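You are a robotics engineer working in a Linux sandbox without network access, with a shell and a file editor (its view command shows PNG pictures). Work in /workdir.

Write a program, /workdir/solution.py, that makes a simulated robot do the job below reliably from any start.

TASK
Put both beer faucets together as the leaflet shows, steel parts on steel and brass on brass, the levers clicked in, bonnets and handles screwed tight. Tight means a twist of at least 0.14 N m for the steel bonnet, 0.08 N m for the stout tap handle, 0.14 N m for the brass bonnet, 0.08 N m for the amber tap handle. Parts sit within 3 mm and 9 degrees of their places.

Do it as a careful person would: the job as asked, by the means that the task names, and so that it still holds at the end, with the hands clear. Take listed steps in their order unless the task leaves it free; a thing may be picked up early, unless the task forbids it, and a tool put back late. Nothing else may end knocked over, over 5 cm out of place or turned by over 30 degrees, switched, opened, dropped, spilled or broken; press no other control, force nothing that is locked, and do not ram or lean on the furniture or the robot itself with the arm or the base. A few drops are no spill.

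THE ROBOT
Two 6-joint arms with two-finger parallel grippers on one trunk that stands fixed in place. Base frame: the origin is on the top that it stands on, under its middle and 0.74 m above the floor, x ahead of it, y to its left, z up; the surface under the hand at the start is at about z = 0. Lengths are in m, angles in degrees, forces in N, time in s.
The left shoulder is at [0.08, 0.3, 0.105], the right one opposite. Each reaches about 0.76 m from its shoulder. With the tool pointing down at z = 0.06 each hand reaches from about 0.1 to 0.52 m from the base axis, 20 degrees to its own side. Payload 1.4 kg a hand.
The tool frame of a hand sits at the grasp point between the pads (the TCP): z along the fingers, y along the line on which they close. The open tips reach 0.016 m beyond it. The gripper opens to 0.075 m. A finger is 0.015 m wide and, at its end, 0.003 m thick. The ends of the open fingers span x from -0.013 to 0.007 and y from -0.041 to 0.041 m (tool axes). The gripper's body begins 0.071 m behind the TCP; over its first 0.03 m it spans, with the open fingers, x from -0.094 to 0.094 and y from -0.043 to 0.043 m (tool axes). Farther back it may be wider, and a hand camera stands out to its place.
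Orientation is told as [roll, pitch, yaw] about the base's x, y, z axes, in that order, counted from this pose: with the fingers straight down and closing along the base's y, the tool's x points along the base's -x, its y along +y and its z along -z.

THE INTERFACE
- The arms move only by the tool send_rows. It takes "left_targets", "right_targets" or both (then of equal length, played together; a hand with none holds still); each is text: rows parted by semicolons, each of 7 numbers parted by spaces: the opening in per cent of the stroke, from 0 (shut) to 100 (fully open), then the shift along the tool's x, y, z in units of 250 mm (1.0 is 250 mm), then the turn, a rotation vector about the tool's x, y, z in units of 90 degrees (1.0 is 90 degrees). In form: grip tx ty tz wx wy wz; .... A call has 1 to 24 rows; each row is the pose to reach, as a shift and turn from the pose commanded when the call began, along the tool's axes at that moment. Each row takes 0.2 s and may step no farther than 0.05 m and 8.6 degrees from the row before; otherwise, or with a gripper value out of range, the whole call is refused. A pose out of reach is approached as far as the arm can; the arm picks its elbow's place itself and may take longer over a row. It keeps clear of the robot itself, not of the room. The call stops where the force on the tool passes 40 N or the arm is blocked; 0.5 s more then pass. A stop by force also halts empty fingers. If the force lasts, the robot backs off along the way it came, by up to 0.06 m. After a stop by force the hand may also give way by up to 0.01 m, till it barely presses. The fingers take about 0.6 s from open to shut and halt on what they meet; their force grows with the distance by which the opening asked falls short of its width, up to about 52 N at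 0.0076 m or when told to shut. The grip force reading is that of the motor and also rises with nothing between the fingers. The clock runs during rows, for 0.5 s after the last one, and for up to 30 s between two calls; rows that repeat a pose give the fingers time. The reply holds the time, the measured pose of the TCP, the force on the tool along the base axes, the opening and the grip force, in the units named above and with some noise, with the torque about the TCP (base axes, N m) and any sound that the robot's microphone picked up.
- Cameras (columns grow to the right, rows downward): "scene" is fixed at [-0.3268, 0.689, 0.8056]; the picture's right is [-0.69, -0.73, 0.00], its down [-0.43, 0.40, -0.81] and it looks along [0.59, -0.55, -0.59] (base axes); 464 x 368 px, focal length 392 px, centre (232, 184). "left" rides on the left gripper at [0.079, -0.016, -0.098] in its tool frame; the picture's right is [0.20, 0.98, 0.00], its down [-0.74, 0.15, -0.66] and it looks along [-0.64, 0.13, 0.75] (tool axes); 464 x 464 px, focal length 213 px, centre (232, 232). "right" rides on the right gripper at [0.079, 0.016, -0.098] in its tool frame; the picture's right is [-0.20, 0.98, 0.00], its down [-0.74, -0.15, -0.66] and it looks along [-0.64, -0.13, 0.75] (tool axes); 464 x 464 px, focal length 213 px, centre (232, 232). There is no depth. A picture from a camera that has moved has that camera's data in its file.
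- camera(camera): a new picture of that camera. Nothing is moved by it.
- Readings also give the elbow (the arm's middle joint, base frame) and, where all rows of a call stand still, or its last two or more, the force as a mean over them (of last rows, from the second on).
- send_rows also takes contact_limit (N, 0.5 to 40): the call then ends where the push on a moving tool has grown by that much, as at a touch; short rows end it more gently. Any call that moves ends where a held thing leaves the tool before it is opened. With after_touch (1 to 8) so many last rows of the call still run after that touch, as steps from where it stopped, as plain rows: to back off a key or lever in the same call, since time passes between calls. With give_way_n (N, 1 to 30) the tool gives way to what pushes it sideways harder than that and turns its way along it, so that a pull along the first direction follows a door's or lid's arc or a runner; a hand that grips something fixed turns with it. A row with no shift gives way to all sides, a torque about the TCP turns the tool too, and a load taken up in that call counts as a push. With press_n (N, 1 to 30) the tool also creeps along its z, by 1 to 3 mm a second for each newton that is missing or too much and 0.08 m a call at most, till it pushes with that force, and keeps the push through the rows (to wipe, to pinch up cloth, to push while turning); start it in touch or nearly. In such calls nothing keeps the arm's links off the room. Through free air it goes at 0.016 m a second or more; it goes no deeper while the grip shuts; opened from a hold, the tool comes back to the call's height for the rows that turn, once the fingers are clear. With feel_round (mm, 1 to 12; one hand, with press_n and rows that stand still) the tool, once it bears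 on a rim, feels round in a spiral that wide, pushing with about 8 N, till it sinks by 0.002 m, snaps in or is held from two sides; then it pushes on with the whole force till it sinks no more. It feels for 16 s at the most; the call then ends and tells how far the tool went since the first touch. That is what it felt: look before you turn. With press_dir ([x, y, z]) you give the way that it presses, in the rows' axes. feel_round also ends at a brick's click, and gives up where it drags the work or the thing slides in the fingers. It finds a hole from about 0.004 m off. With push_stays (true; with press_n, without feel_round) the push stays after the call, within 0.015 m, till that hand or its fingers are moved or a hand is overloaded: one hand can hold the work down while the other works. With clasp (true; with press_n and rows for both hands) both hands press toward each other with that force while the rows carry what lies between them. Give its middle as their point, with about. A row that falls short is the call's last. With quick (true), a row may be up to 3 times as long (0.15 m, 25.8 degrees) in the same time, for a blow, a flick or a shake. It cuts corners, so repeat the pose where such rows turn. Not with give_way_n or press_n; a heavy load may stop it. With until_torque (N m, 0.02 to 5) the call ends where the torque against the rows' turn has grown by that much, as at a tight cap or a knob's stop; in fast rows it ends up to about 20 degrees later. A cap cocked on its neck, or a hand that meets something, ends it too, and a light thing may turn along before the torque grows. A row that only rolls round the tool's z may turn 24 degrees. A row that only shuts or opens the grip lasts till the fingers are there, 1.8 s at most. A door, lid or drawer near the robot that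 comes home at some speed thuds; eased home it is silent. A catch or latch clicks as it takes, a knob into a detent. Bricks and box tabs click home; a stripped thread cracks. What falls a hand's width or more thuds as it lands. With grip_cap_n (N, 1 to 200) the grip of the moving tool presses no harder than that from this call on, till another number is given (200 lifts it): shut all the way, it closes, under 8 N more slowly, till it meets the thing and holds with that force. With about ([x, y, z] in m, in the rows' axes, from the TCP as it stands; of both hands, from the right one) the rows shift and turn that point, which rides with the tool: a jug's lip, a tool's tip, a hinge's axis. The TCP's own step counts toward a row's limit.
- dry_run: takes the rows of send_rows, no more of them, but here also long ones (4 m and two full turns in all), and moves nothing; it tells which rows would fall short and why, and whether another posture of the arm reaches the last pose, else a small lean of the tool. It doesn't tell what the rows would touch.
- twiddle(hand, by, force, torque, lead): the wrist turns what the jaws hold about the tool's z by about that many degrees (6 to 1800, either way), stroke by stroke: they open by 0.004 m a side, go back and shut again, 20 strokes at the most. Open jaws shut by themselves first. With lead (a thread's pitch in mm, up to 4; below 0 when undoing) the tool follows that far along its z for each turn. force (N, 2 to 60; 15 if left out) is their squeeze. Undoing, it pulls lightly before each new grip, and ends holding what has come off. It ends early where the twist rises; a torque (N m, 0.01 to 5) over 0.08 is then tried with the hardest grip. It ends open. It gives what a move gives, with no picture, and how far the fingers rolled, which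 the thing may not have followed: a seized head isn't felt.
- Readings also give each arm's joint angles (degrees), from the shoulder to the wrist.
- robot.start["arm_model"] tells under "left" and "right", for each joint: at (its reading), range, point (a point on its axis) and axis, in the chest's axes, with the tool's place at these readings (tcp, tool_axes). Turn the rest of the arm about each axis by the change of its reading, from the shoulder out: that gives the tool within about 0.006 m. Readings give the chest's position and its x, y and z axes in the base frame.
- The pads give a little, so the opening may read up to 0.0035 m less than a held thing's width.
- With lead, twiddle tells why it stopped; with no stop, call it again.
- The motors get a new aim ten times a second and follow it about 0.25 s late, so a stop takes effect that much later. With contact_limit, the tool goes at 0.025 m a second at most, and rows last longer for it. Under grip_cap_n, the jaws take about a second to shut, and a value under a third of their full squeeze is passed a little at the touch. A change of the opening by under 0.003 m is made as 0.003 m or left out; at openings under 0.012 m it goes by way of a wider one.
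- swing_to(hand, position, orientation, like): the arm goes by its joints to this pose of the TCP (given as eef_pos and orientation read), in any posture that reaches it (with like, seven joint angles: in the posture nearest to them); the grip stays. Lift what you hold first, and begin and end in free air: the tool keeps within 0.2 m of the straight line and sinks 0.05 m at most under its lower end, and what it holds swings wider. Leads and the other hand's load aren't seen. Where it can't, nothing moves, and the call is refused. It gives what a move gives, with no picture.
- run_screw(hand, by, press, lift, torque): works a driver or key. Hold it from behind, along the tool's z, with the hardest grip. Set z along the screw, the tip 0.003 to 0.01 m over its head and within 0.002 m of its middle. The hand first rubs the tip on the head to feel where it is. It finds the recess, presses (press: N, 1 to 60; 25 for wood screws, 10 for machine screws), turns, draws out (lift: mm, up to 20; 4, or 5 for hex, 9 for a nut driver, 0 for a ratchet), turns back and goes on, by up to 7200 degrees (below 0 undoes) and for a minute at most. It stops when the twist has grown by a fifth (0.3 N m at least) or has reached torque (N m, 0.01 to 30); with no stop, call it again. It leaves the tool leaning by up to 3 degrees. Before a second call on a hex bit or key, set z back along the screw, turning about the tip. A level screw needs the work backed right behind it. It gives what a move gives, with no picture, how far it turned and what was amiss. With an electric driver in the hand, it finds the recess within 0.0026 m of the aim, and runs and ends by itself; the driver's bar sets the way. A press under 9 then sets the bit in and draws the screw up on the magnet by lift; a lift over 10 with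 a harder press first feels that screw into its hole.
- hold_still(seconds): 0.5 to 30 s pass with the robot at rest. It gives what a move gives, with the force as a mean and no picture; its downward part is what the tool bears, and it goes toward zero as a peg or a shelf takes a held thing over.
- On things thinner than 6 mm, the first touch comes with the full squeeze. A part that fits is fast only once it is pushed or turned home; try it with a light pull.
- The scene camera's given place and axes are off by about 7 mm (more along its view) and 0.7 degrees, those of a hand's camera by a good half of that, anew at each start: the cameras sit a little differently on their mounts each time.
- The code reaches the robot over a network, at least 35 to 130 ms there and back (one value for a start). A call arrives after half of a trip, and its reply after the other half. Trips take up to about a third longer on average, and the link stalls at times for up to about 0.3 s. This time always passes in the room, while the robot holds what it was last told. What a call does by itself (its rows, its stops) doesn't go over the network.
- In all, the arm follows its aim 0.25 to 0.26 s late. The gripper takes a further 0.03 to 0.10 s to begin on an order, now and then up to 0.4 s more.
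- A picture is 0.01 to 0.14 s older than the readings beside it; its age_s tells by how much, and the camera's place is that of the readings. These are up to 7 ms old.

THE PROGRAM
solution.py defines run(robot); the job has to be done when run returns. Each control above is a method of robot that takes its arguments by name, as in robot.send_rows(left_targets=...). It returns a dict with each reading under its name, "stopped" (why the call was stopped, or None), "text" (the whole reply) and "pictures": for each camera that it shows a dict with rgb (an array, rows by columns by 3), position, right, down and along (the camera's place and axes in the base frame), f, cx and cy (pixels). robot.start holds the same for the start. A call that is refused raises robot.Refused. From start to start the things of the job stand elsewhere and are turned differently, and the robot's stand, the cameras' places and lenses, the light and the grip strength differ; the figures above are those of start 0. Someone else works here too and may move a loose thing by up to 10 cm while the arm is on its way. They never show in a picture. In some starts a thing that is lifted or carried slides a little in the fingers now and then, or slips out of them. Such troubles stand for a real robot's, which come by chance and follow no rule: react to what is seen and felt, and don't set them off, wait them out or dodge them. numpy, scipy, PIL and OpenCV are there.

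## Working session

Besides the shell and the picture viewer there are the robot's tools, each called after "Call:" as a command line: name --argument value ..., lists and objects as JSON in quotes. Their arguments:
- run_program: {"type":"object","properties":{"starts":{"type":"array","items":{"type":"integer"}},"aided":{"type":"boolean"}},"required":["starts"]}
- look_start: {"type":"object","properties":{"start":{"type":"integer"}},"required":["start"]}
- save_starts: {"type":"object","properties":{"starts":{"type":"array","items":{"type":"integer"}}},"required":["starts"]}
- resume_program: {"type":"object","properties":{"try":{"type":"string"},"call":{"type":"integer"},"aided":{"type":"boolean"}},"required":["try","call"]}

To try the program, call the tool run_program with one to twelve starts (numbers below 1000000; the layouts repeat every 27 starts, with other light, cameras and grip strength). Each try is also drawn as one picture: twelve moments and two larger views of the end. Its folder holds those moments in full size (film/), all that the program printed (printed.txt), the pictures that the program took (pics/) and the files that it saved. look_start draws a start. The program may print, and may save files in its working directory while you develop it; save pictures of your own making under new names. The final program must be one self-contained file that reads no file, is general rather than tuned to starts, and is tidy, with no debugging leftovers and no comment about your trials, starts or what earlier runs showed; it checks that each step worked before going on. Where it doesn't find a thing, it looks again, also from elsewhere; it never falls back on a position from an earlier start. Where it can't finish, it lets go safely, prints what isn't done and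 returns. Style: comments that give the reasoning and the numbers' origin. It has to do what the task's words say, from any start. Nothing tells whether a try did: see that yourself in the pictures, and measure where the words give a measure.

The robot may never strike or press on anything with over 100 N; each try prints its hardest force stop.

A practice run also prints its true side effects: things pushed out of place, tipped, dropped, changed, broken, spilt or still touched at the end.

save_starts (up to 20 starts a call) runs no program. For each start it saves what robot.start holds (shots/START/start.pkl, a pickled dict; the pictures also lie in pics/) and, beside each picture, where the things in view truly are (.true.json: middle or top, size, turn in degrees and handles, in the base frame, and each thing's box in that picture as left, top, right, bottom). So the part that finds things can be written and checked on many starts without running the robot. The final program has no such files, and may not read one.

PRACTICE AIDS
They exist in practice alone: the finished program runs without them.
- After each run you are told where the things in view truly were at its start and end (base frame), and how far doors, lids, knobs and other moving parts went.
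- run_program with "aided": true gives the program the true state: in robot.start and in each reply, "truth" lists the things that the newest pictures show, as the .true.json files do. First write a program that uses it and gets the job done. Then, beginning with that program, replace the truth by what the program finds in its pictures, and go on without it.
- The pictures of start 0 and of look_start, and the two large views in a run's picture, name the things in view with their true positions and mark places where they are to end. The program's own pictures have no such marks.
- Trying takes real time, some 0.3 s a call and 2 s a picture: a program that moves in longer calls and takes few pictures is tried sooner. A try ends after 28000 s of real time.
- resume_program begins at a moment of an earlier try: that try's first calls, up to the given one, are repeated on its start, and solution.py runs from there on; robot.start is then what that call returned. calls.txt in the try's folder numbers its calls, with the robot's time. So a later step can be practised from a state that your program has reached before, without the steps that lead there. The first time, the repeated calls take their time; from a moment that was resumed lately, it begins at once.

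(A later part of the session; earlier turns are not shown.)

```bash
cd /workdir; cat src/e_calib.py; cat src/g_scene.py
```

```text
# ======================================================================================
# Self-calibration. The readings are off by degrees, the fits allow half a millimetre. So
# each hand camera measures its own mount on the fingers, and its arm's errors on the stand.
# ======================================================================================

STAND_GUESS = np.array([0.27, 0.0, 0.0])  # x, y, yaw: midway between the arms
STAND_SPREAD = np.array([0.1, 0.1, 20 * DEG])


def stand_frame(stand):
    return np.array([stand[0], stand[1], 0.0]), turn(2, stand[2])


def nudged(pose, twist, pivot):
    """A pose turned about the pivot by twist[3:] and shifted by twist[:3]."""
    turned = from_rotvec(twist[3:])
    return pivot + turned @ (pose[0] - pivot) + twist[:3], turned @ pose[1]


def twist_between(a, b, pivot):
    turned = b[1] @ a[1].T
    return np.r_[b[0] - pivot - turned @ (a[0] - pivot), to_rotvec(turned)]


def fit_mount(side, views, start=None):
    """The camera's mount error, from the open fingers' outlines in these pictures."""
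    edges = finger_edges(STROKE)
    views = [copy.copy(view) for view in views]
    for view in views:
        view.blocked = np.zeros_like(view.blocked)
    if start is None:
        steps = np.arange(-13, 13.1, 1.3) * MM
        shifts = np.stack(np.meshgrid(steps, steps, steps), -1).reshape(-1, 1, 3)
        merit = 0
        for view in views:
            normals = edges.in_picture(view, camera_mount(side))[1]
            pixels = view.pixels(edges.points - shifts, camera_mount(side))
            grey = view.rgb.mean(-1)
            step = sample(grey, pixels + 2 * normals) - sample(grey, pixels - 2 * normals)
            merit = merit + np.clip(step, -25, 25).sum(1)
        start = np.r_[shifts[merit.argmax(), 0], 0, 0, 0]

    def model(x):
        return [(view, camera_mount(side, x), edges,
                 lambda y, view=view: view.pixels(edges.points, camera_mount(side, y)))
                for view in views]

    return fit_edges(model, ERROR_SPREAD[MOUNT], [3, 2, 1.5], start)


def find_labels(view):
    """The stand's pose that puts its two white labels on bright patches framed by dark."""
    inner = np.array([(x, y, 0) for x in (-7, 7) for y in (-24, -8, 8, 24)]) * MM
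    outer = np.array([(x, y, 0) for x in (-19, 19) for y in (-24, -8, 8, 24)]
                     + [(0, -43, 0), (0, 43, 0)]) * MM
    xs, ys = np.arange(-0.1, 0.1, 3 * MM), np.arange(-0.13, 0.13, 4 * MM)
    places = np.stack(np.meshgrid(xs, ys, [0]), -1).reshape(-1, 1, 3) + STAND_GUESS * [1, 1, 0]
    grey = blurred(view.rgb.mean(-1), 1)
    best = (-np.inf, None)
    for yaw in np.arange(-24, 25, 3) * DEG:
        merit = np.inf
        for side in (-1, 1):
            bright, dark = (sample(grey, view.pixels(
                places + (points + LABEL_MIDDLE * [1, side, 1]) @ turn(2, yaw).T))
                for points in (inner, outer))
            merit = np.minimum(merit, bright.mean(1) - dark.mean(1) - dark.std(1) - bright.std(1))
        best = max(best, (merit.max(), (*places[merit.argmax(), 0, :2], yaw)))
    return np.array(best[1])


class Calibration:
    PIVOT = np.array([0.0, 0.0, 0.1])

    def __init__(self, arms):
        self.arms = arms
        self.stand = STAND_GUESS.copy()
        self.sightings = []
        self.mounts = {}

    def in_stand(self, pose, stand):
        place, axes = stand_frame(stand)
        return (pose[0] - place) @ axes, axes.T @ pose[1]

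    def joint_twists(self, view, errors):
        """How the camera moves in the stand's frame with each joint, as 6 columns."""
        poses = [self.in_stand(true_camera(view.side, view.motors + step, errors), self.stand)
                 for step in 1e-5 * np.eye(7, 6, -1)]
        return np.stack([twist_between(poses[0], pose, self.PIVOT) for pose in poses[1:]], 1) / 1e-5

    def sight(self, view, rough=False, reaches=(7, 5, 3, 2, 1.5)):
        """Fits the camera's pose to the stand's edges and keeps it if it fits well."""
        guess = self.in_stand((view.place, view.axes), find_labels(view) if rough else self.stand)

        def model(x):
            pose = nudged(guess, x, self.PIVOT)
            edges = stand_edges(pose[0])
            return [(view, pose, edges,
                     lambda y: view.pixels(edges.points, nudged(guess, y, self.PIVOT)))]

        spread = [8 * MM] * 3 + [3 * DEG] * 3 if rough else [4 * MM] * 3 + [1 * DEG] * 3
        fit = fit_edges(model, spread, (14, 10, 10) + reaches if rough else reaches)
        good = fit.share > 0.6 and fit.count > 60
        if good:
            self.sightings.append((view, nudged(guess, fit.x, self.PIVOT), fit.information))
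        return good

    def solve(self):
        """Finds the stand's pose and both arms' errors from all that was seen so far."""
        sides = (1, -1)
        weights = []
        for view, _, information in self.sightings:
            noise = self.joint_twists(view, self.arms[view.side].errors) * JOINT_NOISE
            variance = np.linalg.inv(information + np.eye(6)) + noise @ noise.T
            weights.append(np.linalg.cholesky(np.linalg.inv(variance)).T)
        spread = np.r_[STAND_SPREAD, ERROR_SPREAD, ERROR_SPREAD]
        prior = np.r_[STAND_GUESS, np.zeros(2 * len(ERROR_SPREAD))]

        def misfits(scaled):
            x = prior + scaled * spread
            errors = dict(zip(sides, x[3:].reshape(2, -1)))
            out = [scaled]
            for side in sides:
                mine = [k for k, seen in enumerate(self.sightings) if seen[0].side == side]
                if side in self.mounts:
                    mount, weight = self.mounts[side]
                    out.append(weight @ (errors[side][MOUNT] - mount))
                if mine:
                    views = [self.sightings[k][0] for k in mine]
                    cameras = true_camera(side, np.array([view.motors for view in views]),
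                                          errors[side], np.array([view.trail for view in views]))
                    for k, camera in zip(mine, zip(*cameras)):
                        out.append(weights[k] @ twist_between(
                            self.sightings[k][1], self.in_stand(camera, x[:3]), self.PIVOT))
            return np.concatenate(out)

        now = np.r_[self.stand, self.arms[1].errors, self.arms[-1].errors]
        # Plain squares get there in a few steps; the soft loss then discounts a bad sighting.
        found = least_squares(misfits, (now - prior) / spread, max_nfev=6)
        found = least_squares(misfits, found.x, loss="soft_l1", f_scale=2, max_nfev=12)
        x = prior + found.x * spread
        self.stand = x[:3]
        for side, errors in zip(sides, x[3:].reshape(2, -1)):
            self.arms[side].errors = errors

    def forget(self, arm):
        self.sightings = [seen for seen in self.sightings if seen[0].side != arm.side]

    def review(self, arm, views):
        """Sights an arm's views anew with its finished model; tells whether that explains them."""
        self.forget(arm)
        for view in views:
            self.sight(arm.repose(view), reaches=(5, 3, 2, 1.5))
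        self.solve()
        misses = [np.linalg.norm(twist_between(pose, self.in_stand(
            true_camera(arm.side, view.motors, arm.errors, view.trail), self.stand), self.PIVOT)[:3])
            for view, pose, _ in self.sightings if view.side == arm.side]
        log("review", arm.name, len(views), np.array(misses) / MM)
        # Gear play and the pictures' grain leave about 0.6 mm at the faucets.
        return len(misses) > 6 and np.median(misses) < 1.8 * MM

    def measure_mount(self, arm, views):
        known = self.mounts.get(arm.side)
        fit = fit_mount(arm.side, views, known and known[0])
        if fit.share < 0.5:
            return False
        # All pictures show the same outline, so more of them don't beat the model's own error.
        variance = np.linalg.inv(fit.information + np.diag(ERROR_SPREAD[MOUNT]**-2))
        variance += np.diag([0.1 * MM] * 3 + [0] * 3)**2
        self.mounts[arm.side] = fit.x, np.linalg.cholesky(np.linalg.inv(variance)).T
        if known is None:
            arm.errors[MOUNT] = fit.x
        return True


# ======================================================================================
# The scene: looking at the table, and keeping track of what lies where
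# ======================================================================================

BALL = unit(np.array([way for way in np.ndindex(3, 3, 3) if way != (1, 1, 1)]) - 1.0)
# Everything within the arms' working reach, up to the cards.
TABLE_SPOTS = np.stack(np.meshgrid(np.arange(-0.01, 0.535, 0.015), np.arange(-0.465, 0.47, 0.015),
                                   [0.005]), -1).reshape(-1, 3)
TABLE_EDGE = Solid.box((-0.2, -0.7, 0), (-0.035, 0.7, 0.03))
FOUND = 0.27  # contrast along an outline: parts show 0.35 to 0.9, chance fits stay under 0.2


class Scene:
    def __init__(self, robot):
        self.robot = robot
        self.arms = {side: Arm(robot, side) for side in (1, -1)}
        self.room = Room(self.arms)
        self.calibration = Calibration(self.arms)
        self.parts = make_parts()
        self.mats = {1: None, -1: None}
        self.cards, self.boards = [], []
        # Until they are seen, the stand and the cards get all the room that they might take.
        self.room.solids["stand"] = [Solid.box((0.13, -0.21, 0), (0.42, 0.21, 0.135))]
        self.room.solids["cards"] = [Solid.box((0.45, -0.7, 0), (0.8, 0.7, 0.3))]

    def put(self, part, foot, axis=UP):
        """Records where a part is; a foot of None says that this isn't known."""
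        part.foot, part.axis = foot, axis
        self.room.solids[part.name] = [] if foot is None else part.solids()

    def loose_parts(self):
        return [part for part in self.parts if part.faucet is None and part.foot is not None]

    def snapshot(self, arm):
        view = arm.look()
        view.postures = {side: (other.motors.copy(), other.width) for side, other in self.arms.items()}
        return view

    def prepare(self, view):
        """Masks what hides the table in a view, and sorts its colours."""
        self.arms[view.side].repose(view)
        fixed = self.room.solids["robot"] + self.room.solids["stand"]
        bodies = [hull for solid in fixed for hull in [solid.hull(1.5 * MM)]
                  if hull[:, 2].max() > LITTER]
        bodies += [card_solid(card).hull(3 * MM) for card in self.cards]
        for side, (motors, width) in view.postures.items():
            places, radii = self.room.balls(self.arms[side], motors, width, NO_LOAD)
            keep = np.arange(len(radii)) < 8 if side == view.side else radii > 3 * MM
            bodies += list(places[keep, None] + 1.1 * radii[keep, None, None] * BALL)
        view.blocked |= view.silhouette(bodies)
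        self.mats[view.side] = paint(view, self.mats[view.side])
        plate, tray, *rest = self.room.solids["stand"]
        repaint(view, [plate] + self.boards[::3], [tray] + self.robot_feet(),
                rest + self.boards[1::3] + self.boards[2::3])
        return view

    def look(self, arm):
        return self.prepare(self.snapshot(arm))

    def calibrate(self):
        """Measures the errors of both arms and the stand's pose. Gives the views taken for that."""
        calibration, views = self.calibration, []
        for arm in self.arms.values():
            if arm.side not in calibration.mounts:
                # The hands start low and near the cards; up and back is free.
                arm.play(arm.motors_for(np.array([0.33, 0.3 * arm.side, 0.15]), tool_axes(0, 10 * DEG)))
                calibration.measure_mount(arm, [arm.posed(self.robot.start["pictures"][arm.name])])
        for arm in self.arms.values():
            own = self.view_stand(arm)
            self.room.park(arm)
            if not calibration.review(arm, own):
                calibration.forget(arm)
                calibration.mounts.pop(arm.side, None)
                arm.errors[:] = 0
                raise Trouble(f"the {arm.name} camera can't make out the faucet stand")
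            views += own
        self.place_stand()
        return [self.prepare(view) for view in views]

    def place_stand(self):
        self.room.solids["stand"] = [solid.moved(*stand_frame(self.calibration.stand))
                                     for solid in stand_solids()]

    def view_stand(self, arm):
        """Has a hand camera view the stand from a dozen unlike postures, learning from each."""
        room, calibration, views, good = self.room, self.calibration, [], 0
        for _ in range(24):
            if good == 0:
                postures, eyes = room.viewpoints(arm, np.array([0.3, 0, 0.1]), (0.28, 0.33),
                                                 (25 * DEG, 55 * DEG), margin=0.03)
                merit = -abs(postures - arm.motors).max(1) - 5 * (eyes[:, 2] < 0.28)
            else:
                middle = stand_frame(calibration.stand)[0] + 0.07 * UP
                postures, eyes = room.viewpoints(arm, middle, (0.17, 0.30), (10 * DEG, 60 * DEG))
                merit = -0.25 * abs(postures - arm.motors).max(1)
            if views:
                # The first steps are small, so that the model so far still finds the edges.
                used = np.array([view.motors for view in views])
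                novelty = np.linalg.norm(postures[:, None] - used, axis=-1).min(1)
                merit += np.minimum(novelty, 0.5 if good < 3 else np.inf) * (1 if good else 3)
            if not room.visit(arm, postures, merit):
                continue
            views.append(self.snapshot(arm))
            if calibration.sight(views[-1], good == 0, (10, 7, 5, 3, 2, 1.5) if good < 6 else (5, 3, 2, 1.5)):
                good += 1
                if good in (3, 12):
                    calibration.measure_mount(arm, views)
                calibration.solve()
                self.place_stand()
            if good == 12:
                break
        return views

    def survey(self, spots, views=()):
        """Adds views till each spot was seen from two sides, as far as the arms can manage."""
        room, views = self.room, list(views)
        others = [name for name in room.solids if name not in ("robot", "stand")]
        spots = spots[room.distance(spots, others) > 12 * MM]
        tries = np.zeros(len(spots))

        def ways_from(view):
            way = view.place - spots
            distance = np.linalg.norm(way, axis=1)
            good = (view.shows(view.pixels(spots), 8) & (distance < 0.36)
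                    & (way[:, 2] > 0.55 * distance) & (way @ view.axes[:, 2] < -0.02))
            return np.where(good[:, None], unit(way), np.nan)

        ways = [np.full(spots.shape, np.nan)] + [ways_from(view) for view in views]
        for arm in self.arms.values():
            for _ in range(25):
                count = np.isfinite(ways).all(-1).sum(0)
                mean = np.nansum(ways, 0) / np.maximum(count, 1)[:, None]
                spread = np.sqrt(np.nansum((ways - mean)**2, (0, 2)))
                need = 0.5 * (count == 0) + 0.5 * ramp(spread, 0.35, 0)
                need *= (need > 0.15) & (tries < 2) & (spots[:, 1] * arm.side > -0.03)
                if not need.any():
                    break
                needy = np.flatnonzero(need)
                nearness = np.exp(-(level_distance(spots[needy, None], spots[needy]) / 0.09)**2)
                k = needy[(nearness @ need[needy]).argmax()]
                tries[level_distance(spots, spots[k]) < 0.025] += 1
                room.park(self.arms[-arm.side])
                if self.view_from_afar(arm, spots[k], [way[k] for way in ways], others):
                    views.append(self.look(arm))
                    ways.append(ways_from(views[-1]))
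        return views

    def view_from_afar(self, arm, spot, earlier_ways, ignore):
        postures, eyes = self.room.viewpoints(arm, spot, (0.2, 0.3), (0, 45 * DEG), 8000)
        clear = self.room.in_sight(arm, postures, eyes, spot, ignore)
        postures, ways = postures[clear], unit(eyes[clear] - spot)
        novelty = np.linalg.norm(ways[:, None] - np.nan_to_num(earlier_ways, nan=9), axis=-1).min(1)
        return self.room.visit(arm, postures, np.minimum(novelty, 0.6) - 0.3 * np.arccos(ways[:, 2])
                               - 0.1 * abs(postures - arm.motors).max(1))

    def take_stock(self, views):
        """Finds the cards, the boards and all parts that aren't on a faucet."""
        map_ = Map(views)
        place, axes = find_robot(map_)
        log("robot", place / MM, azimuth(axes[:, 0]) / DEG)
        self.room.solids["robot"] = [solid.moved(place, axes) for solid in robot_solids()]
        self.cards = self.cards or find_cards(map_)
        if self.cards:
            self.room.solids["cards"] = [card_solid(card) for card in self.cards]
        self.boards = sum(find_boards(map_, self.room.solids["stand"] + self.robot_feet() + self.cards), [])
        self.room.solids["boards"] = self.boards
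        for part in self.loose_parts():
            self.put(part, None)
        self.find_missing(Map([self.prepare(view) for view in views]))

    def robot_feet(self):
        return [solid for solid in self.room.solids["robot"] if solid.hull()[:, 2].min() < 0.01]

    def support(self, point):
        """The height of the mat, or of the low fixture that lies at this point."""
        column = point * [1, 1, 0] + np.arange(0, LITTER, 0.5 * MM)[:, None] * UP
        inside = self.room.distance(column, [part.name for part in self.parts]) < 0.1 * MM
        return column[inside, 2].max(initial=0)

    def air_under(self, part):
        """The least gap between a part's underside and the mat or fixture below it."""
        return min(point[2] - self.support(point) for point in part.underside())

    def find_missing(self, map_):
        dark = self.robot_feet() + self.room.solids["stand"]
        for part in self.parts:
            if part.foot is None and part.faucet is None:
                known = self.cards + [TABLE_EDGE] + [solid for other in self.loose_parts()
                                                     for solid in other.solids()]
                alike = dark if PAINTS.index("black") in part.paints else []
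                contrast, foot, axis = find_part(map_, part, known, alike, self.support)
                log("find", part.name, f"{contrast:.2f}", None if foot is None else foot / MM, axis)
                if contrast > FOUND:
                    self.put(part, foot, axis)

    def look_round(self, middle):
        """Finds anew what lies round a place, after a part wasn't there or one was in the way."""
        # A part may have been moved by 0.1 m, and reaches up to 0.05 m from its middle.
        map_ = Map(self.survey(TABLE_SPOTS[level_distance(TABLE_SPOTS, middle) < 0.15]))
        for part in self.loose_parts():
            views = map_.best_views(part.middle(), 4)
            if level_distance(part.middle(), middle) < 0.11 and views and not self.refit(part, views[::-1]):
                self.put(part, None)
        self.find_missing(map_)

    def close_views(self, arm, part):
        """Two near pictures of a part from directions well apart."""
        middle, views = part.middle(), []
        nearest = 0.09 + part.is_rod * part.shape.length / 3
        for extra in (0.05, 0.05, 0.15, 0.15):
            postures, eyes = self.room.viewpoints(arm, middle, (nearest, nearest + extra),
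                                                  (15 * DEG, 50 * DEG), 20000, 12 * MM)
            clear = self.room.in_sight(arm, postures, eyes, middle + 4 * MM * UP, [part.name])
            postures, eyes = postures[clear], eyes[clear]
            merit = -np.linalg.norm(eyes - middle, axis=1) - 0.02 * abs(postures - arm.motors).max(1)
            for view in views:
                merit += 0.1 * np.linalg.norm(unit(eyes - middle) - unit(view.place - middle), axis=1)
            if self.room.visit(arm, postures, merit):
                views.append(self.look(arm))
            if len(views) == 2:
                break
        return views

    def refit(self, part, views, reaches=(12, 8, 5, 3, 2, 1.5), ground=None, any_way=False):
        """Refines a part's pose; tells whether the last view, and most others, still show it.

        `ground` is the height at which the table was felt. With `any_way`, a rod may lie the
        other way round, and a ring that has tumbled may stand or lie.
        """
        # From views close together the height is unsure, but a part rests on something. A rod
        # that seems sunk into a fixture may just as well lie beside it.
        drop, sink = self.air_under(part), 1.2 * MM
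        if ground is not None:
            drop, sink = part.lowest() - ground, (0.4 if part.is_rod else 0.1) * MM
        elif part.is_rod:
            drop = max(drop, min(part.lowest(), 0))
        guesses = [(part.foot - drop * UP, part.axis)]
        if part.is_rod and ground is None and drop > 3 * MM:
            guesses.append((part.foot, part.axis))
        if part.is_rod and any_way:
            guesses += [(foot + part.shape.length * axis, -axis) for foot, axis in guesses]
        elif part.tumbled and any_way:
            spot = part.middle() * [1, 1, 0] + (part.lowest() - drop) * UP
            guesses = ring_poses(part.shape, spot, True, azimuth(part.axis))
        # The arm's model errs by about 1.5 mm between postures; the last view's is the one to work in.
        slack = np.r_[[1.5 * MM] * (len(views) - 1), 0.4 * MM]
        fits = [part.fit(views, foot, axis, [5 * MM, 5 * MM, sink], part.turns(axis), reaches, slack=slack)
                for foot, axis in guesses]
        # The patch that a steel ring shows on its side passes for a standing ring's top nearly as well.
        foot, axis, contrasts = max(fits, key=lambda fit: (
            np.nansum(fit[2] + 0.15 * (part.mirrors and fit[1][2] < 0.7))
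            - 15 * max(self.air_under(part.lying(*fit[:2])), 0)))
        seen = contrasts[np.isfinite(contrasts)]
        log("refit", part.name, (foot - part.foot) / MM, contrasts)
        if not len(seen) or np.median(seen) < FOUND or seen[-1] < 0.6 * FOUND:
            return False
        self.put(part, foot, axis)
        return True
```

```bash
cd /workdir; cat src/f_find.py
```

```text
# ======================================================================================
# Finding things. Colours are judged against the green mat in the same picture, which
# takes out each camera's exposure and colour cast.
# ======================================================================================

GREY_FROM_MAT = np.array([0.2, 0.12])  # log red/green and blue/green of anything colourless
PAINTS = ("grey", "white", "black", "brass", "red", "blue")


def ramp(x, zero, one):
    return np.clip((x - zero) / (one - zero), 0, 1)


def paint(view, mat):
    """Gives the view a share of each paint for each pixel; returns the mat's log colour."""
    logs = np.log(blurred(view.rgb, 0.5) + 8)
    light, tint = logs[..., 1], logs[..., ::2] - logs[..., 1:2]
    pixels = np.stack(np.meshgrid(*[np.arange(4.0, side, 6) for side in light.shape[::-1]]), -1)
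    on_table = level_distance(view.on_level(pixels, 0), STAND_GUESS) < 0.5
    colours = sample(np.dstack([light, tint]), pixels[on_table & view.shows(pixels)])
    if mat is None:
        colours = colours[(colours[:, 1] < -0.07) & (colours[:, 2] < -0.05)]
    else:
        colours = colours[np.linalg.norm(colours[:, 1:] - mat[1:], axis=1) < 0.07]
    if len(colours) > 150:
        mat = np.median(colours, 0)
    elif mat is None:
        raise Trouble("the mat isn't in view")
    light, tint = light - mat[0], tint - mat[1:]
    red, blue = tint[..., 0], tint[..., 1]
    # The ramps run from the mat's and grey's scatter to the lower quartile of each material.
    paints = {"brass": ramp(-blue, 0.08, 0.5), "blue": ramp(blue - red, 0.1, 0.65),
              "red": ramp(red, 0.35, 0.8) * ramp(blue, -0.4, -0.25)}
    paints["grey"] = (ramp(tint @ GREY_FROM_MAT / (GREY_FROM_MAT @ GREY_FROM_MAT), 0.1, 0.9)
                      * ramp(sum(paints.values()), 0.5, 0))
    paints["white"] = paints["grey"] * ramp(light, -0.1, 0.2)
    paints["black"] = paints["grey"] * ramp(light, -0.05, -0.7)
    view.paints = np.dstack([255 * paints[name] for name in PAINTS]).astype(np.uint8)
    return mat


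def repaint(view, bright, dark, marks):
    """Tells grey parts from the colourless fixtures that they lie on, given as solids.

    On a dark one a part is what isn't black. On a bright one it is what has fine shading,
    away from the fixture's own edges and marks.
    """
    def covered(solids, margin):
        return view.silhouette([solid.hull(margin) for solid in solids])

    grey, black = (view.paints[..., PAINTS.index(name)] for name in ("grey", "black"))
    light = np.log(view.rgb.mean(-1) + 25)
    shading = ramp(blurred(abs(blurred(light, 0.6) - blurred(light, 1.8)), 1), 0.018, 0.07)
    tops = [Solid(slab.middle + slab.half * UP, slab.half * [1, 1, 0], slab.axes) for slab in bright]
    plain = cv2.erode(covered(tops, 0), disc(4)) > cv2.dilate(covered(dark + marks, 0.5 * MM), disc(4))
    on_bright = cv2.dilate(covered(bright, 0.5 * MM), disc(1)) > 0
    on_dark = np.where(on_bright, cv2.erode(covered(dark, 0), disc(2)), covered(dark, 5 * MM)) > 0
    grey[:] = np.where(on_dark, grey - np.minimum(2.0 * black, grey),
                       np.where(on_bright, grey * cv2.erode(shading, disc(1)) * plain, grey))


class Part:
    """A thing to be fitted. `foot` and `axis` tell where it lies, as far as that is known."""

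    def __init__(self, name, shape, paints, mirrors=False):
        self.name, self.shape, self.mirrors = name, shape, mirrors
        self.paints = [PAINTS.index(name) for name in paints]
        self.is_rod = shape.length > 0.03
        self.foot = self.axis = None
        self.tumbled = False  # of a ring: it may rest any way up
        self.inverted = False  # of a standing ring: what serves as its foot is really its top
        self.faucet = None  # once it is on one
        self.to_turn = 0.0  # what is thought to be left of its thread
        self.doubts = []  # places where a close look didn't bear it out

    def lying(self, foot, axis):
        """A copy of the part in another pose."""
        ghost = copy.copy(self)
        ghost.foot, ghost.axis = foot, axis
        return ghost

    def stands(self):
        return self.axis[2] > 0.7

    def needs_tipping(self):
        return not self.is_rod and (self.inverted or not self.stands())

    def turns(self, axis):
        """The spread of a guess at the axis: a rod may slope, a ring stands or lies level."""
        return 5.5 * DEG if self.is_rod else 15 * DEG * UP * (axis[2] < 0.7)

    def underside(self):
        """A point under each corner of the part's profile."""
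        heights, radii = self.shape.profile.T[..., None]
        return self.foot + heights * self.axis - radii * np.hypot(*self.axis[:2]) * UP

    def lowest(self):
        return self.underside()[:, 2].min()

    def middle(self):
        return self.foot + self.shape.length / 2 * self.axis

    def solids(self):
        ends = {LEVER: (0, 6.5, 21, 60.8), HANDLE: (0, 15, 45, 75, 104)}.get(self.shape)
        ends = np.array(ends) * MM if ends else (0, self.shape.length)
        return [Solid.rod(self.foot + low * self.axis, self.foot + high * self.axis,
                          self.shape.radius_at(np.linspace(low, high, 9)).max())
                for low, high in zip(ends, ends[1:])]

    def share(self, paints):
        return np.minimum(paints[..., self.paints].sum(-1, dtype=np.float32) / 255, 1)

    def outline(self, view, foot, axes):
        eye = (view.place - foot) @ axes
        spacing = 1.5 * np.linalg.norm(eye) / view.f
        edges = (self.shape.horizon(eye, axes[2], spacing) if self.mirrors
                 else self.shape.edges(eye, spacing))
        # In a picture of its own paint a part is bright; in full colour any step will do.
        return Edges(edges.points, edges.tangents, edges.outward, 0 if view.rgb.ndim == 3 else -1)

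    def fit(self, views, foot, axis, shifts, turns, reaches, frame=np.eye(3), by_paint=True,
            slack=()):
        """Refines a pose. Gives it with the contrast (0 to 1) along its outline in each view.

        `shifts` and `turns` are the pose's spreads along and about the axes of `frame`;
        `slack` is the spread of each camera's own place.
        """
        if by_paint:
            views = [view.showing(100 * self.share(view.paints)) for view in views]
        pivot = self.shape.length / 2 * UP
        middle, start = foot + pivot[2] * axis, axes_about(axis)

        def pose(x):
            axes = from_rotvec(frame @ x[3:6]) @ start
            return middle + frame @ x[:3] - axes @ pivot, axes

        def placed(edges, x, k):
            place, axes = pose(x)
            if len(slack):
                place = place + views[k].axes[:, :2] @ x[7 + 2 * k:9 + 2 * k]
            # Blur swells or shrinks an outline all round; x[6] takes that up.
            return Edges(edges.points + x[6] * edges.outward, edges.tangents, edges.outward,
                         edges.polarity).moved(place, axes)

        def model(x):
            return [(view, None, placed(edges, x, k),
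                     lambda y, k=k, edges=edges: views[k].pixels(placed(edges, y, k).points))
                    for k, view in enumerate(views) for edges in [self.outline(view, *pose(x))]]

        spread = np.r_[np.ones(3) * shifts, np.ones(3) * turns + 1e-5, 0.15 * MM, np.repeat(slack, 2)]
        x = fit_edges(model, spread, reaches).x
        contrasts = [contrast_along(view, *edges.in_picture(view)) for view, _, edges, _ in model(x)]
        return pose(x)[0], pose(x)[1][:, 2], np.array(contrasts)

    def seek(self, views, foot, axis, frame):
        """Like fit, against any background, for a part that may have slid or pivoted in the jaws.

        It is sought within 9 mm and 18 degrees in the x-z plane of `frame`.
        """
        middle, best = foot + self.shape.length / 2 * axis, (-np.inf, foot, axis)
        slides = np.stack(np.meshgrid(np.arange(-9, 9.1, 1.2), 0, np.arange(-9, 9.1, 1.2)), -1)
        slides = slides.reshape(-1, 3) * MM @ frame.T
        for angle in np.arange(-18, 18.1, 1.5) * DEG:
            turned = from_rotvec(angle * frame[:, 1]) @ axis
            place, axes = middle - self.shape.length / 2 * turned, axes_about(turned)
            # Of outlines that show alike, the one nearer to the old pose is the likelier.
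            scores = -0.1 * abs(angle) - 3 * np.linalg.norm(slides, axis=1)
            for view in views:
                edges = self.outline(view, place, axes).moved(place, axes)[::2]
                scores += np.nan_to_num(contrast_along(
                    view, view.pixels(edges.points + slides[:, None]), edges.in_picture(view)[1]))
            best = max(best, (scores.max(), place + slides[scores.argmax()], turned),
                       key=lambda pose: pose[0])
        return self.fit(views, *best[1:], 2 * MM, 2 * DEG, (3, 2, 1.5, 1.5), by_paint=False)


def contrast_along(view, pixels, normals):
    """The mean step (0 to 1) across outlines; NaN where too little of one is in view."""
    seen = view.shows(pixels)
    step = sample(view.rgb, pixels - 1.2 * normals) - sample(view.rgb, pixels + 1.8 * normals)
    step = np.tanh(np.linalg.norm(step, axis=-1) / 50) if view.rgb.ndim == 3 else step / 100
    return (step * seen).sum(-1) / np.where(seen.mean(-1) > 0.3, seen.sum(-1), np.nan)


def make_parts():
    """The twelve parts, the larger of each colour first."""
    return [Part("amber handle", HANDLE, ("red", "brass")), Part("stout handle", HANDLE, ("black",)),
            Part("brass bonnet", BONNET, ("brass",)), Part("brass lever", LEVER, ("brass",)),
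            Part("brass collar", COLLAR, ("brass",)),
            Part("first cup", CUP, ("blue",)), Part("second cup", CUP, ("blue",)),
            Part("steel bonnet", BONNET, ("grey",), True), Part("steel lever", LEVER, ("grey",), True),
            Part("first seat", SEAT, ("grey",)), Part("second seat", SEAT, ("grey",)),
            Part("steel collar", COLLAR, ("grey",), True)]


class Map:
    """Paints on level planes, averaged over views. What lies in a plane adds up sharply."""

    CELL = 1.3 * MM
    CORNER, SIZE = np.array([-0.07, -0.54]), (831, 531)  # rows run along x, columns along y

    def __init__(self, views):
        self.views, self.levels = views, {}
        rows, columns = np.indices(self.SIZE[::-1])
        self.points = np.dstack([self.CORNER + self.CELL * np.dstack([rows, columns]), 0 * rows])

    def level(self, z):
        """The mean paints (0 to 255) in this plane, and how well each cell was seen."""
        if z not in self.levels:
            total = np.zeros(self.SIZE[::-1] + (len(PAINTS) + 1,), np.float32)
            for view in self.views:
                pixels = np.indices(view.blocked.shape)[::-1].transpose(1, 2, 0)
                steep = np.maximum(-view.rays(pixels)[..., 2], 0)
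                # Steep rays smear tall things least; near ones show most detail.
                weight = steep**7 * (0.25 / view.place[2])**3 * view.shows(pixels)
                layers = np.dstack([view.paints * weight[..., None], weight]).astype(np.float32)
                to_plane = np.c_[[0, self.CELL, 0], [self.CELL, 0, 0],
                                 np.r_[self.CORNER, z] - view.place]
                camera = np.c_[view.f * np.eye(3, 2), np.r_[view.centre, 1]] @ view.axes.T
                for first in (0, 4):
                    total[..., first:first + 4] += cv2.warpPerspective(
                        layers[..., first:first + 4], camera @ to_plane, self.SIZE,
                        flags=cv2.INTER_LINEAR | cv2.WARP_INVERSE_MAP)
            self.levels[z] = total[..., :-1] / np.maximum(total[..., -1:], 0.01), total[..., -1]
        return self.levels[z]

    def cells(self, points):
        return (points[:, 1::-1] - self.CORNER[::-1]) / self.CELL

    def footprint(self, solids, margin):
        mask = np.zeros(self.SIZE[::-1], np.uint8)
        for solid in solids:
            cells = self.cells(solid.hull(margin))
            cv2.fillConvexPoly(mask, cv2.convexHull((4 * cells).astype(np.int32)), 1, shift=2)
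        return mask > 0

    def match(self, image, depth, reach, yaws, count):
        """The best places and yaws for a footprint in an image of shares.

        depth(x, y) tells how far a point lies within the footprint. A match is filled inside
        and empty in a band around; cells that are NaN count as undecided.
        """
        undecided = np.isnan(image).astype(np.float32)
        image = np.nan_to_num(image, nan=0.35).astype(np.float32)
        side = int(reach / self.CELL) + 5
        x, y = self.CELL * (np.indices((2 * side + 1,) * 2) - side)
        best, best_yaw = np.full(image.shape, -1.0), np.zeros(image.shape)
        for yaw in yaws:
            inside = depth(x * np.cos(yaw) + y * np.sin(yaw), y * np.cos(yaw) - x * np.sin(yaw))
            core, band = inside > 0, (inside < -2 * MM) & (inside > -6 * MM)
            score = cv2.filter2D(image, -1, core / core.sum() - 0.7 * band / band.sum())
            score[cv2.filter2D(undecided, -1, core / core.sum()) > 0.7] = 0
            best_yaw[score > best] = yaw
            best = np.maximum(best, score)
        found = []
        for _ in range(count):
            cell = np.unravel_index(best.argmax(), best.shape)
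            found.append((best[cell], self.points[cell], best_yaw[cell]))
            best[level_distance(self.points, self.points[cell]) < max(reach, 12 * MM)] = -1
        return found

    def best_views(self, point, count):
        """Near views of the point, from directions as different as may be."""
        views = [view for view in self.views if view.shows(view.pixels(point), 10)
                 and (point - view.place) @ view.axes[:, 2] > 0]
        ways = np.array([view.place - point for view in views]).reshape(-1, 3)
        merit, chosen = np.sqrt(abs(unit(ways)[:, 2])) / np.linalg.norm(ways, axis=1), []
        for _ in range(min(count, len(views))):
            chosen.append(merit.argmax())
            merit *= np.minimum(np.linalg.norm(unit(ways) - unit(ways[chosen[-1]]), axis=1), 0.5)**0.3
        return [views[k] for k in chosen]


def rectangle(half):
    return lambda x, y: np.minimum(half[0] - abs(x), half[1] - abs(y))


def find_robot(map_):
    """The place and axes of the robot's fixed parts, from the dark plates under its arms.

    The calibrated frame hangs on the joints, and lies up to a centimetre off those plates.
    """
    paints, seen = map_.level(2 * MM)
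    black = np.where(seen < 0.01, np.nan, paints[..., PAINTS.index("black")] / 255)
    plates = []
    for expected in ARM_PLATE * [[1, 1, 1], [1, -1, 1]]:
        near = (abs(map_.points - expected) < ARM_PLATE_HALF + 25 * MM).all(-1)
        (score, middle, _), = map_.match(np.where(near, black, 0), rectangle(ARM_PLATE_HALF), 0.11,
                                         np.arange(-3, 4) * DEG, 1)
        plates.append(middle if score > 0.2 else expected)
    axes = turn(2, azimuth(plates[0] - plates[1]) - np.pi / 2)
    return np.mean(plates, 0) - ARM_PLATE[0] * axes[:, 0], axes


BOARD_HALF = np.array([60, 35, 5]) * MM


def find_boards(map_, known):
    """Solids for each drying board: its slab, its socket and its peg."""
    paints, _ = map_.level(10 * MM)
    white = paints[..., PAINTS.index("white")] / 255
    white[map_.footprint(known, 0)] = 0
    boards = []
    for score, middle, yaw in map_.match(white, rectangle(BOARD_HALF), 0.07,
                                         np.arange(0, 180, 2) * DEG, 2):
        if score > 0.45:
            # The socket's shaded bore tells that end from the peg's.
            ends = [middle + 30 * MM * heading(yaw + flip) for flip in (0, np.pi)]
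            socket, peg = sorted(ends, key=lambda end: white[
                level_distance(map_.points, end) < 13 * MM].mean())
            boards.append([Solid(middle + BOARD_HALF * UP, BOARD_HALF, turn(2, yaw)),
                           Solid.rod(socket, socket + 27 * MM * UP, 14 * MM),
                           Solid.rod(peg, peg + 27 * MM * UP, 6 * MM)])
    return boards


def find_cards(map_):
    """The footprints of the leaflet and the card, which stand at the table's far side."""
    paints, seen = map_.level(2 * MM)
    taken = ((paints[..., [0, 3, 4, 5]].sum(-1) > 150) & (seen > 0.01)).astype(np.uint8)
    taken = cv2.morphologyEx(taken, cv2.MORPH_CLOSE, np.ones((3, 3)))
    taken = cv2.morphologyEx(taken, cv2.MORPH_OPEN, disc(13))
    count, labels = cv2.connectedComponents(taken)
    cards = []
    for label in range(1, count):
        points = map_.points[labels == label]
        if points[:, 0].max() < 0.58:  # a board or the stand: cards run on past the map's edge
            continue
        hull = points[cv2.convexHull(points[:, :2].astype(np.float32), returnPoints=False)[:, 0]]
        sides = np.roll(hull, -1, 0) - hull
        # Going round the hull anticlockwise, its front runs toward -y.
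        front = (-sides[:, 1] - abs(sides[:, 0])).argmax()
        axes = turn(2, azimuth(sides[front]) + np.pi / 2)
        local = (points - hull[front]) @ axes
        across = local[local[:, 0] < 0.04, 1]
        low, high = across.min() - 0.01, across.max() + 0.01
        low, high = (low, high + 0.3) if hull[front, 1] > 0 else (low - 0.3, high)
        cards.append(Solid.box((0, low, 0), (0.3, high, 2 * MM)).moved(hull[front], axes))
    return cards


def card_solid(footprint):
    """The room that a card takes: 0.3 m high, and leaning back by more than 15 degrees."""
    depth, width, _ = footprint.half
    return Solid.box((0, -width, 0), (0.3, width, 0.31)).moved(
        footprint.middle - depth * footprint.axes[:, 0], footprint.axes @ turn(1, 15 * DEG))


def find_part(map_, part, known, alike, support):
    """The best pose for this part outside the known solids, led by its contrast.

    The solids in `alike` have its paint themselves; support(point) is the height of the ground.
    """
    shape, guesses = part.shape, []
    alike = map_.footprint(alike, 1.5 * MM)
    heights = {HANDLE: (13, 22), LEVER: (9, 17)}.get(shape, shape.length / MM + np.array([0, 12]))
    for z in np.round(heights) * MM:
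        paints, seen = map_.level(z)
        image = part.share(paints)
        image[(seen < 0.01) | alike | map_.footprint(known, 1.5 * MM)] = np.nan
        if part.is_rod:
            def depth(x, y):
                return np.minimum(shape.radius_at(x + shape.length / 2) - abs(y) - 0.8 * MM,
                                  shape.length / 2 - abs(x))
            found = map_.match(image, depth, shape.length / 2, np.arange(0, 360, 6) * DEG, 3)
            guesses += [(score, middle + (z - 2 * MM) * UP - shape.length / 2 * axis, axis)
                        for score, middle, yaw in found for axis in (heading(yaw), -heading(yaw))]
        else:
            def depth(x, y):
                off = np.hypot(x, y)
                return np.where(off < 5 * MM, -1 * MM, shape.radius - off)
            guesses += [(score, *pose) for score, middle, _ in map_.match(image, depth, shape.radius, [0], 5)
                        if abs(support(middle) + shape.length - z) < 6 * MM
                        for pose in ring_poses(shape, middle + support(middle) * UP, part.tumbled)]
    best = (0.0, None, None)
    enough = max([0.12] + [0.4 * guess[0] for guess in guesses if not part.doubts])
    for score, foot, axis in guesses:
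        views = map_.best_views(foot + shape.length / 2 * axis, 6)
        if score > enough and views:
            shifts = 4 * MM if part.is_rod else [2 * MM, 2 * MM, 0.5 * MM]
            foot, axis, contrasts = part.fit(views, foot, axis, shifts, part.turns(axis), (4, 3, 3, 2, 1.5))
            spine = foot + np.linspace(0, shape.length, 9)[:, None] * axis
            if all(solid.distance(spine[4]) > 0 for solid in known):
                # An outline that a fixture of the same paint could lend it counts half; so
                # does one sunk in the table, or one that a close look didn't bear out before.
                lent = sample(alike, map_.cells(spine)).mean()
                flaws = (lent**2 + (part.lying(foot, axis).lowest() < -3.5 * MM)
                         + sum(level_distance(spine[4], place) < 15 * MM for place in part.doubts))
                best = max(best, (np.median(np.nan_to_num(contrasts)) / 2**flaws, foot, axis),
                           key=lambda pose: pose[0])
    return best


def shows_seat(view, faucet):
    """Whether the crisp edge of a seat's bore shows on the smooth floor of a neck."""
    around = heading(np.arange(0, 360, 15) * DEG)
    radii = (4.4 + np.array([-0.7, 0.7, -1.9]))[:, None, None] * MM  # the bore's, 7.3 mm up
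    offsets = np.stack(np.meshgrid(*[np.arange(-3, 3.1, 0.3) * MM] * 2, 0), -1).reshape(-1, 1, 1, 3)
    middle = faucet.at(FITTINGS[SEAT].home + 7.3 * MM)
    inside, outside, deeper = sample(np.log(view.rgb + 10.0), view.pixels(
        middle + offsets + radii * around)).swapaxes(0, 1)
    # A smooth floor darkens toward the wall too, but about as much farther in.
    steps = np.median(np.linalg.norm(outside - inside, axis=-1) - 2 * np.linalg.norm(inside - deeper, axis=-1), 1)
    log("seat", steps.max())
    return steps.max() > 0.14  # a seat gives 0.2 to 1, a bare floor about 0.08


def shows_thread(views, bonnet):
    """Whether a standing bonnet has its wide bore up, and not the plate with its small hole."""
    around, edges = heading(np.arange(0, 360, 10) * DEG), []
    for low, high in ((4, 8), (9, 13.6)):  # the hole's radius is 5.8 mm, the bore's about 12
        points = bonnet.foot + BONNET.length * UP + np.arange(low, high, 0.5)[:, None, None] * MM * around
        logs = np.hstack([np.log(sample(view.rgb, view.pixels(points)) + 25) for view in views])
        edges.append(np.median(np.linalg.norm(logs[3:] - logs[:-3], axis=-1).max(0)))
    log("thread", edges)
    return edges[1] > 1.5 * edges[0]  # plates give a ratio under 0.8, bores one of 3 and more


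def shows_cup(view, faucet):
    """Whether blue shows round the lever, where the top of a cup belongs."""
    ring = faucet.at(FITTINGS[CUP].home + CUP.length) + 6.5 * MM * heading(np.arange(0, 360, 15) * DEG)
    blue = sample(view.paints[..., PAINTS.index("blue")], view.pixels(ring)).mean() / 255
    log("cup", blue)
    return blue > 0.15
```

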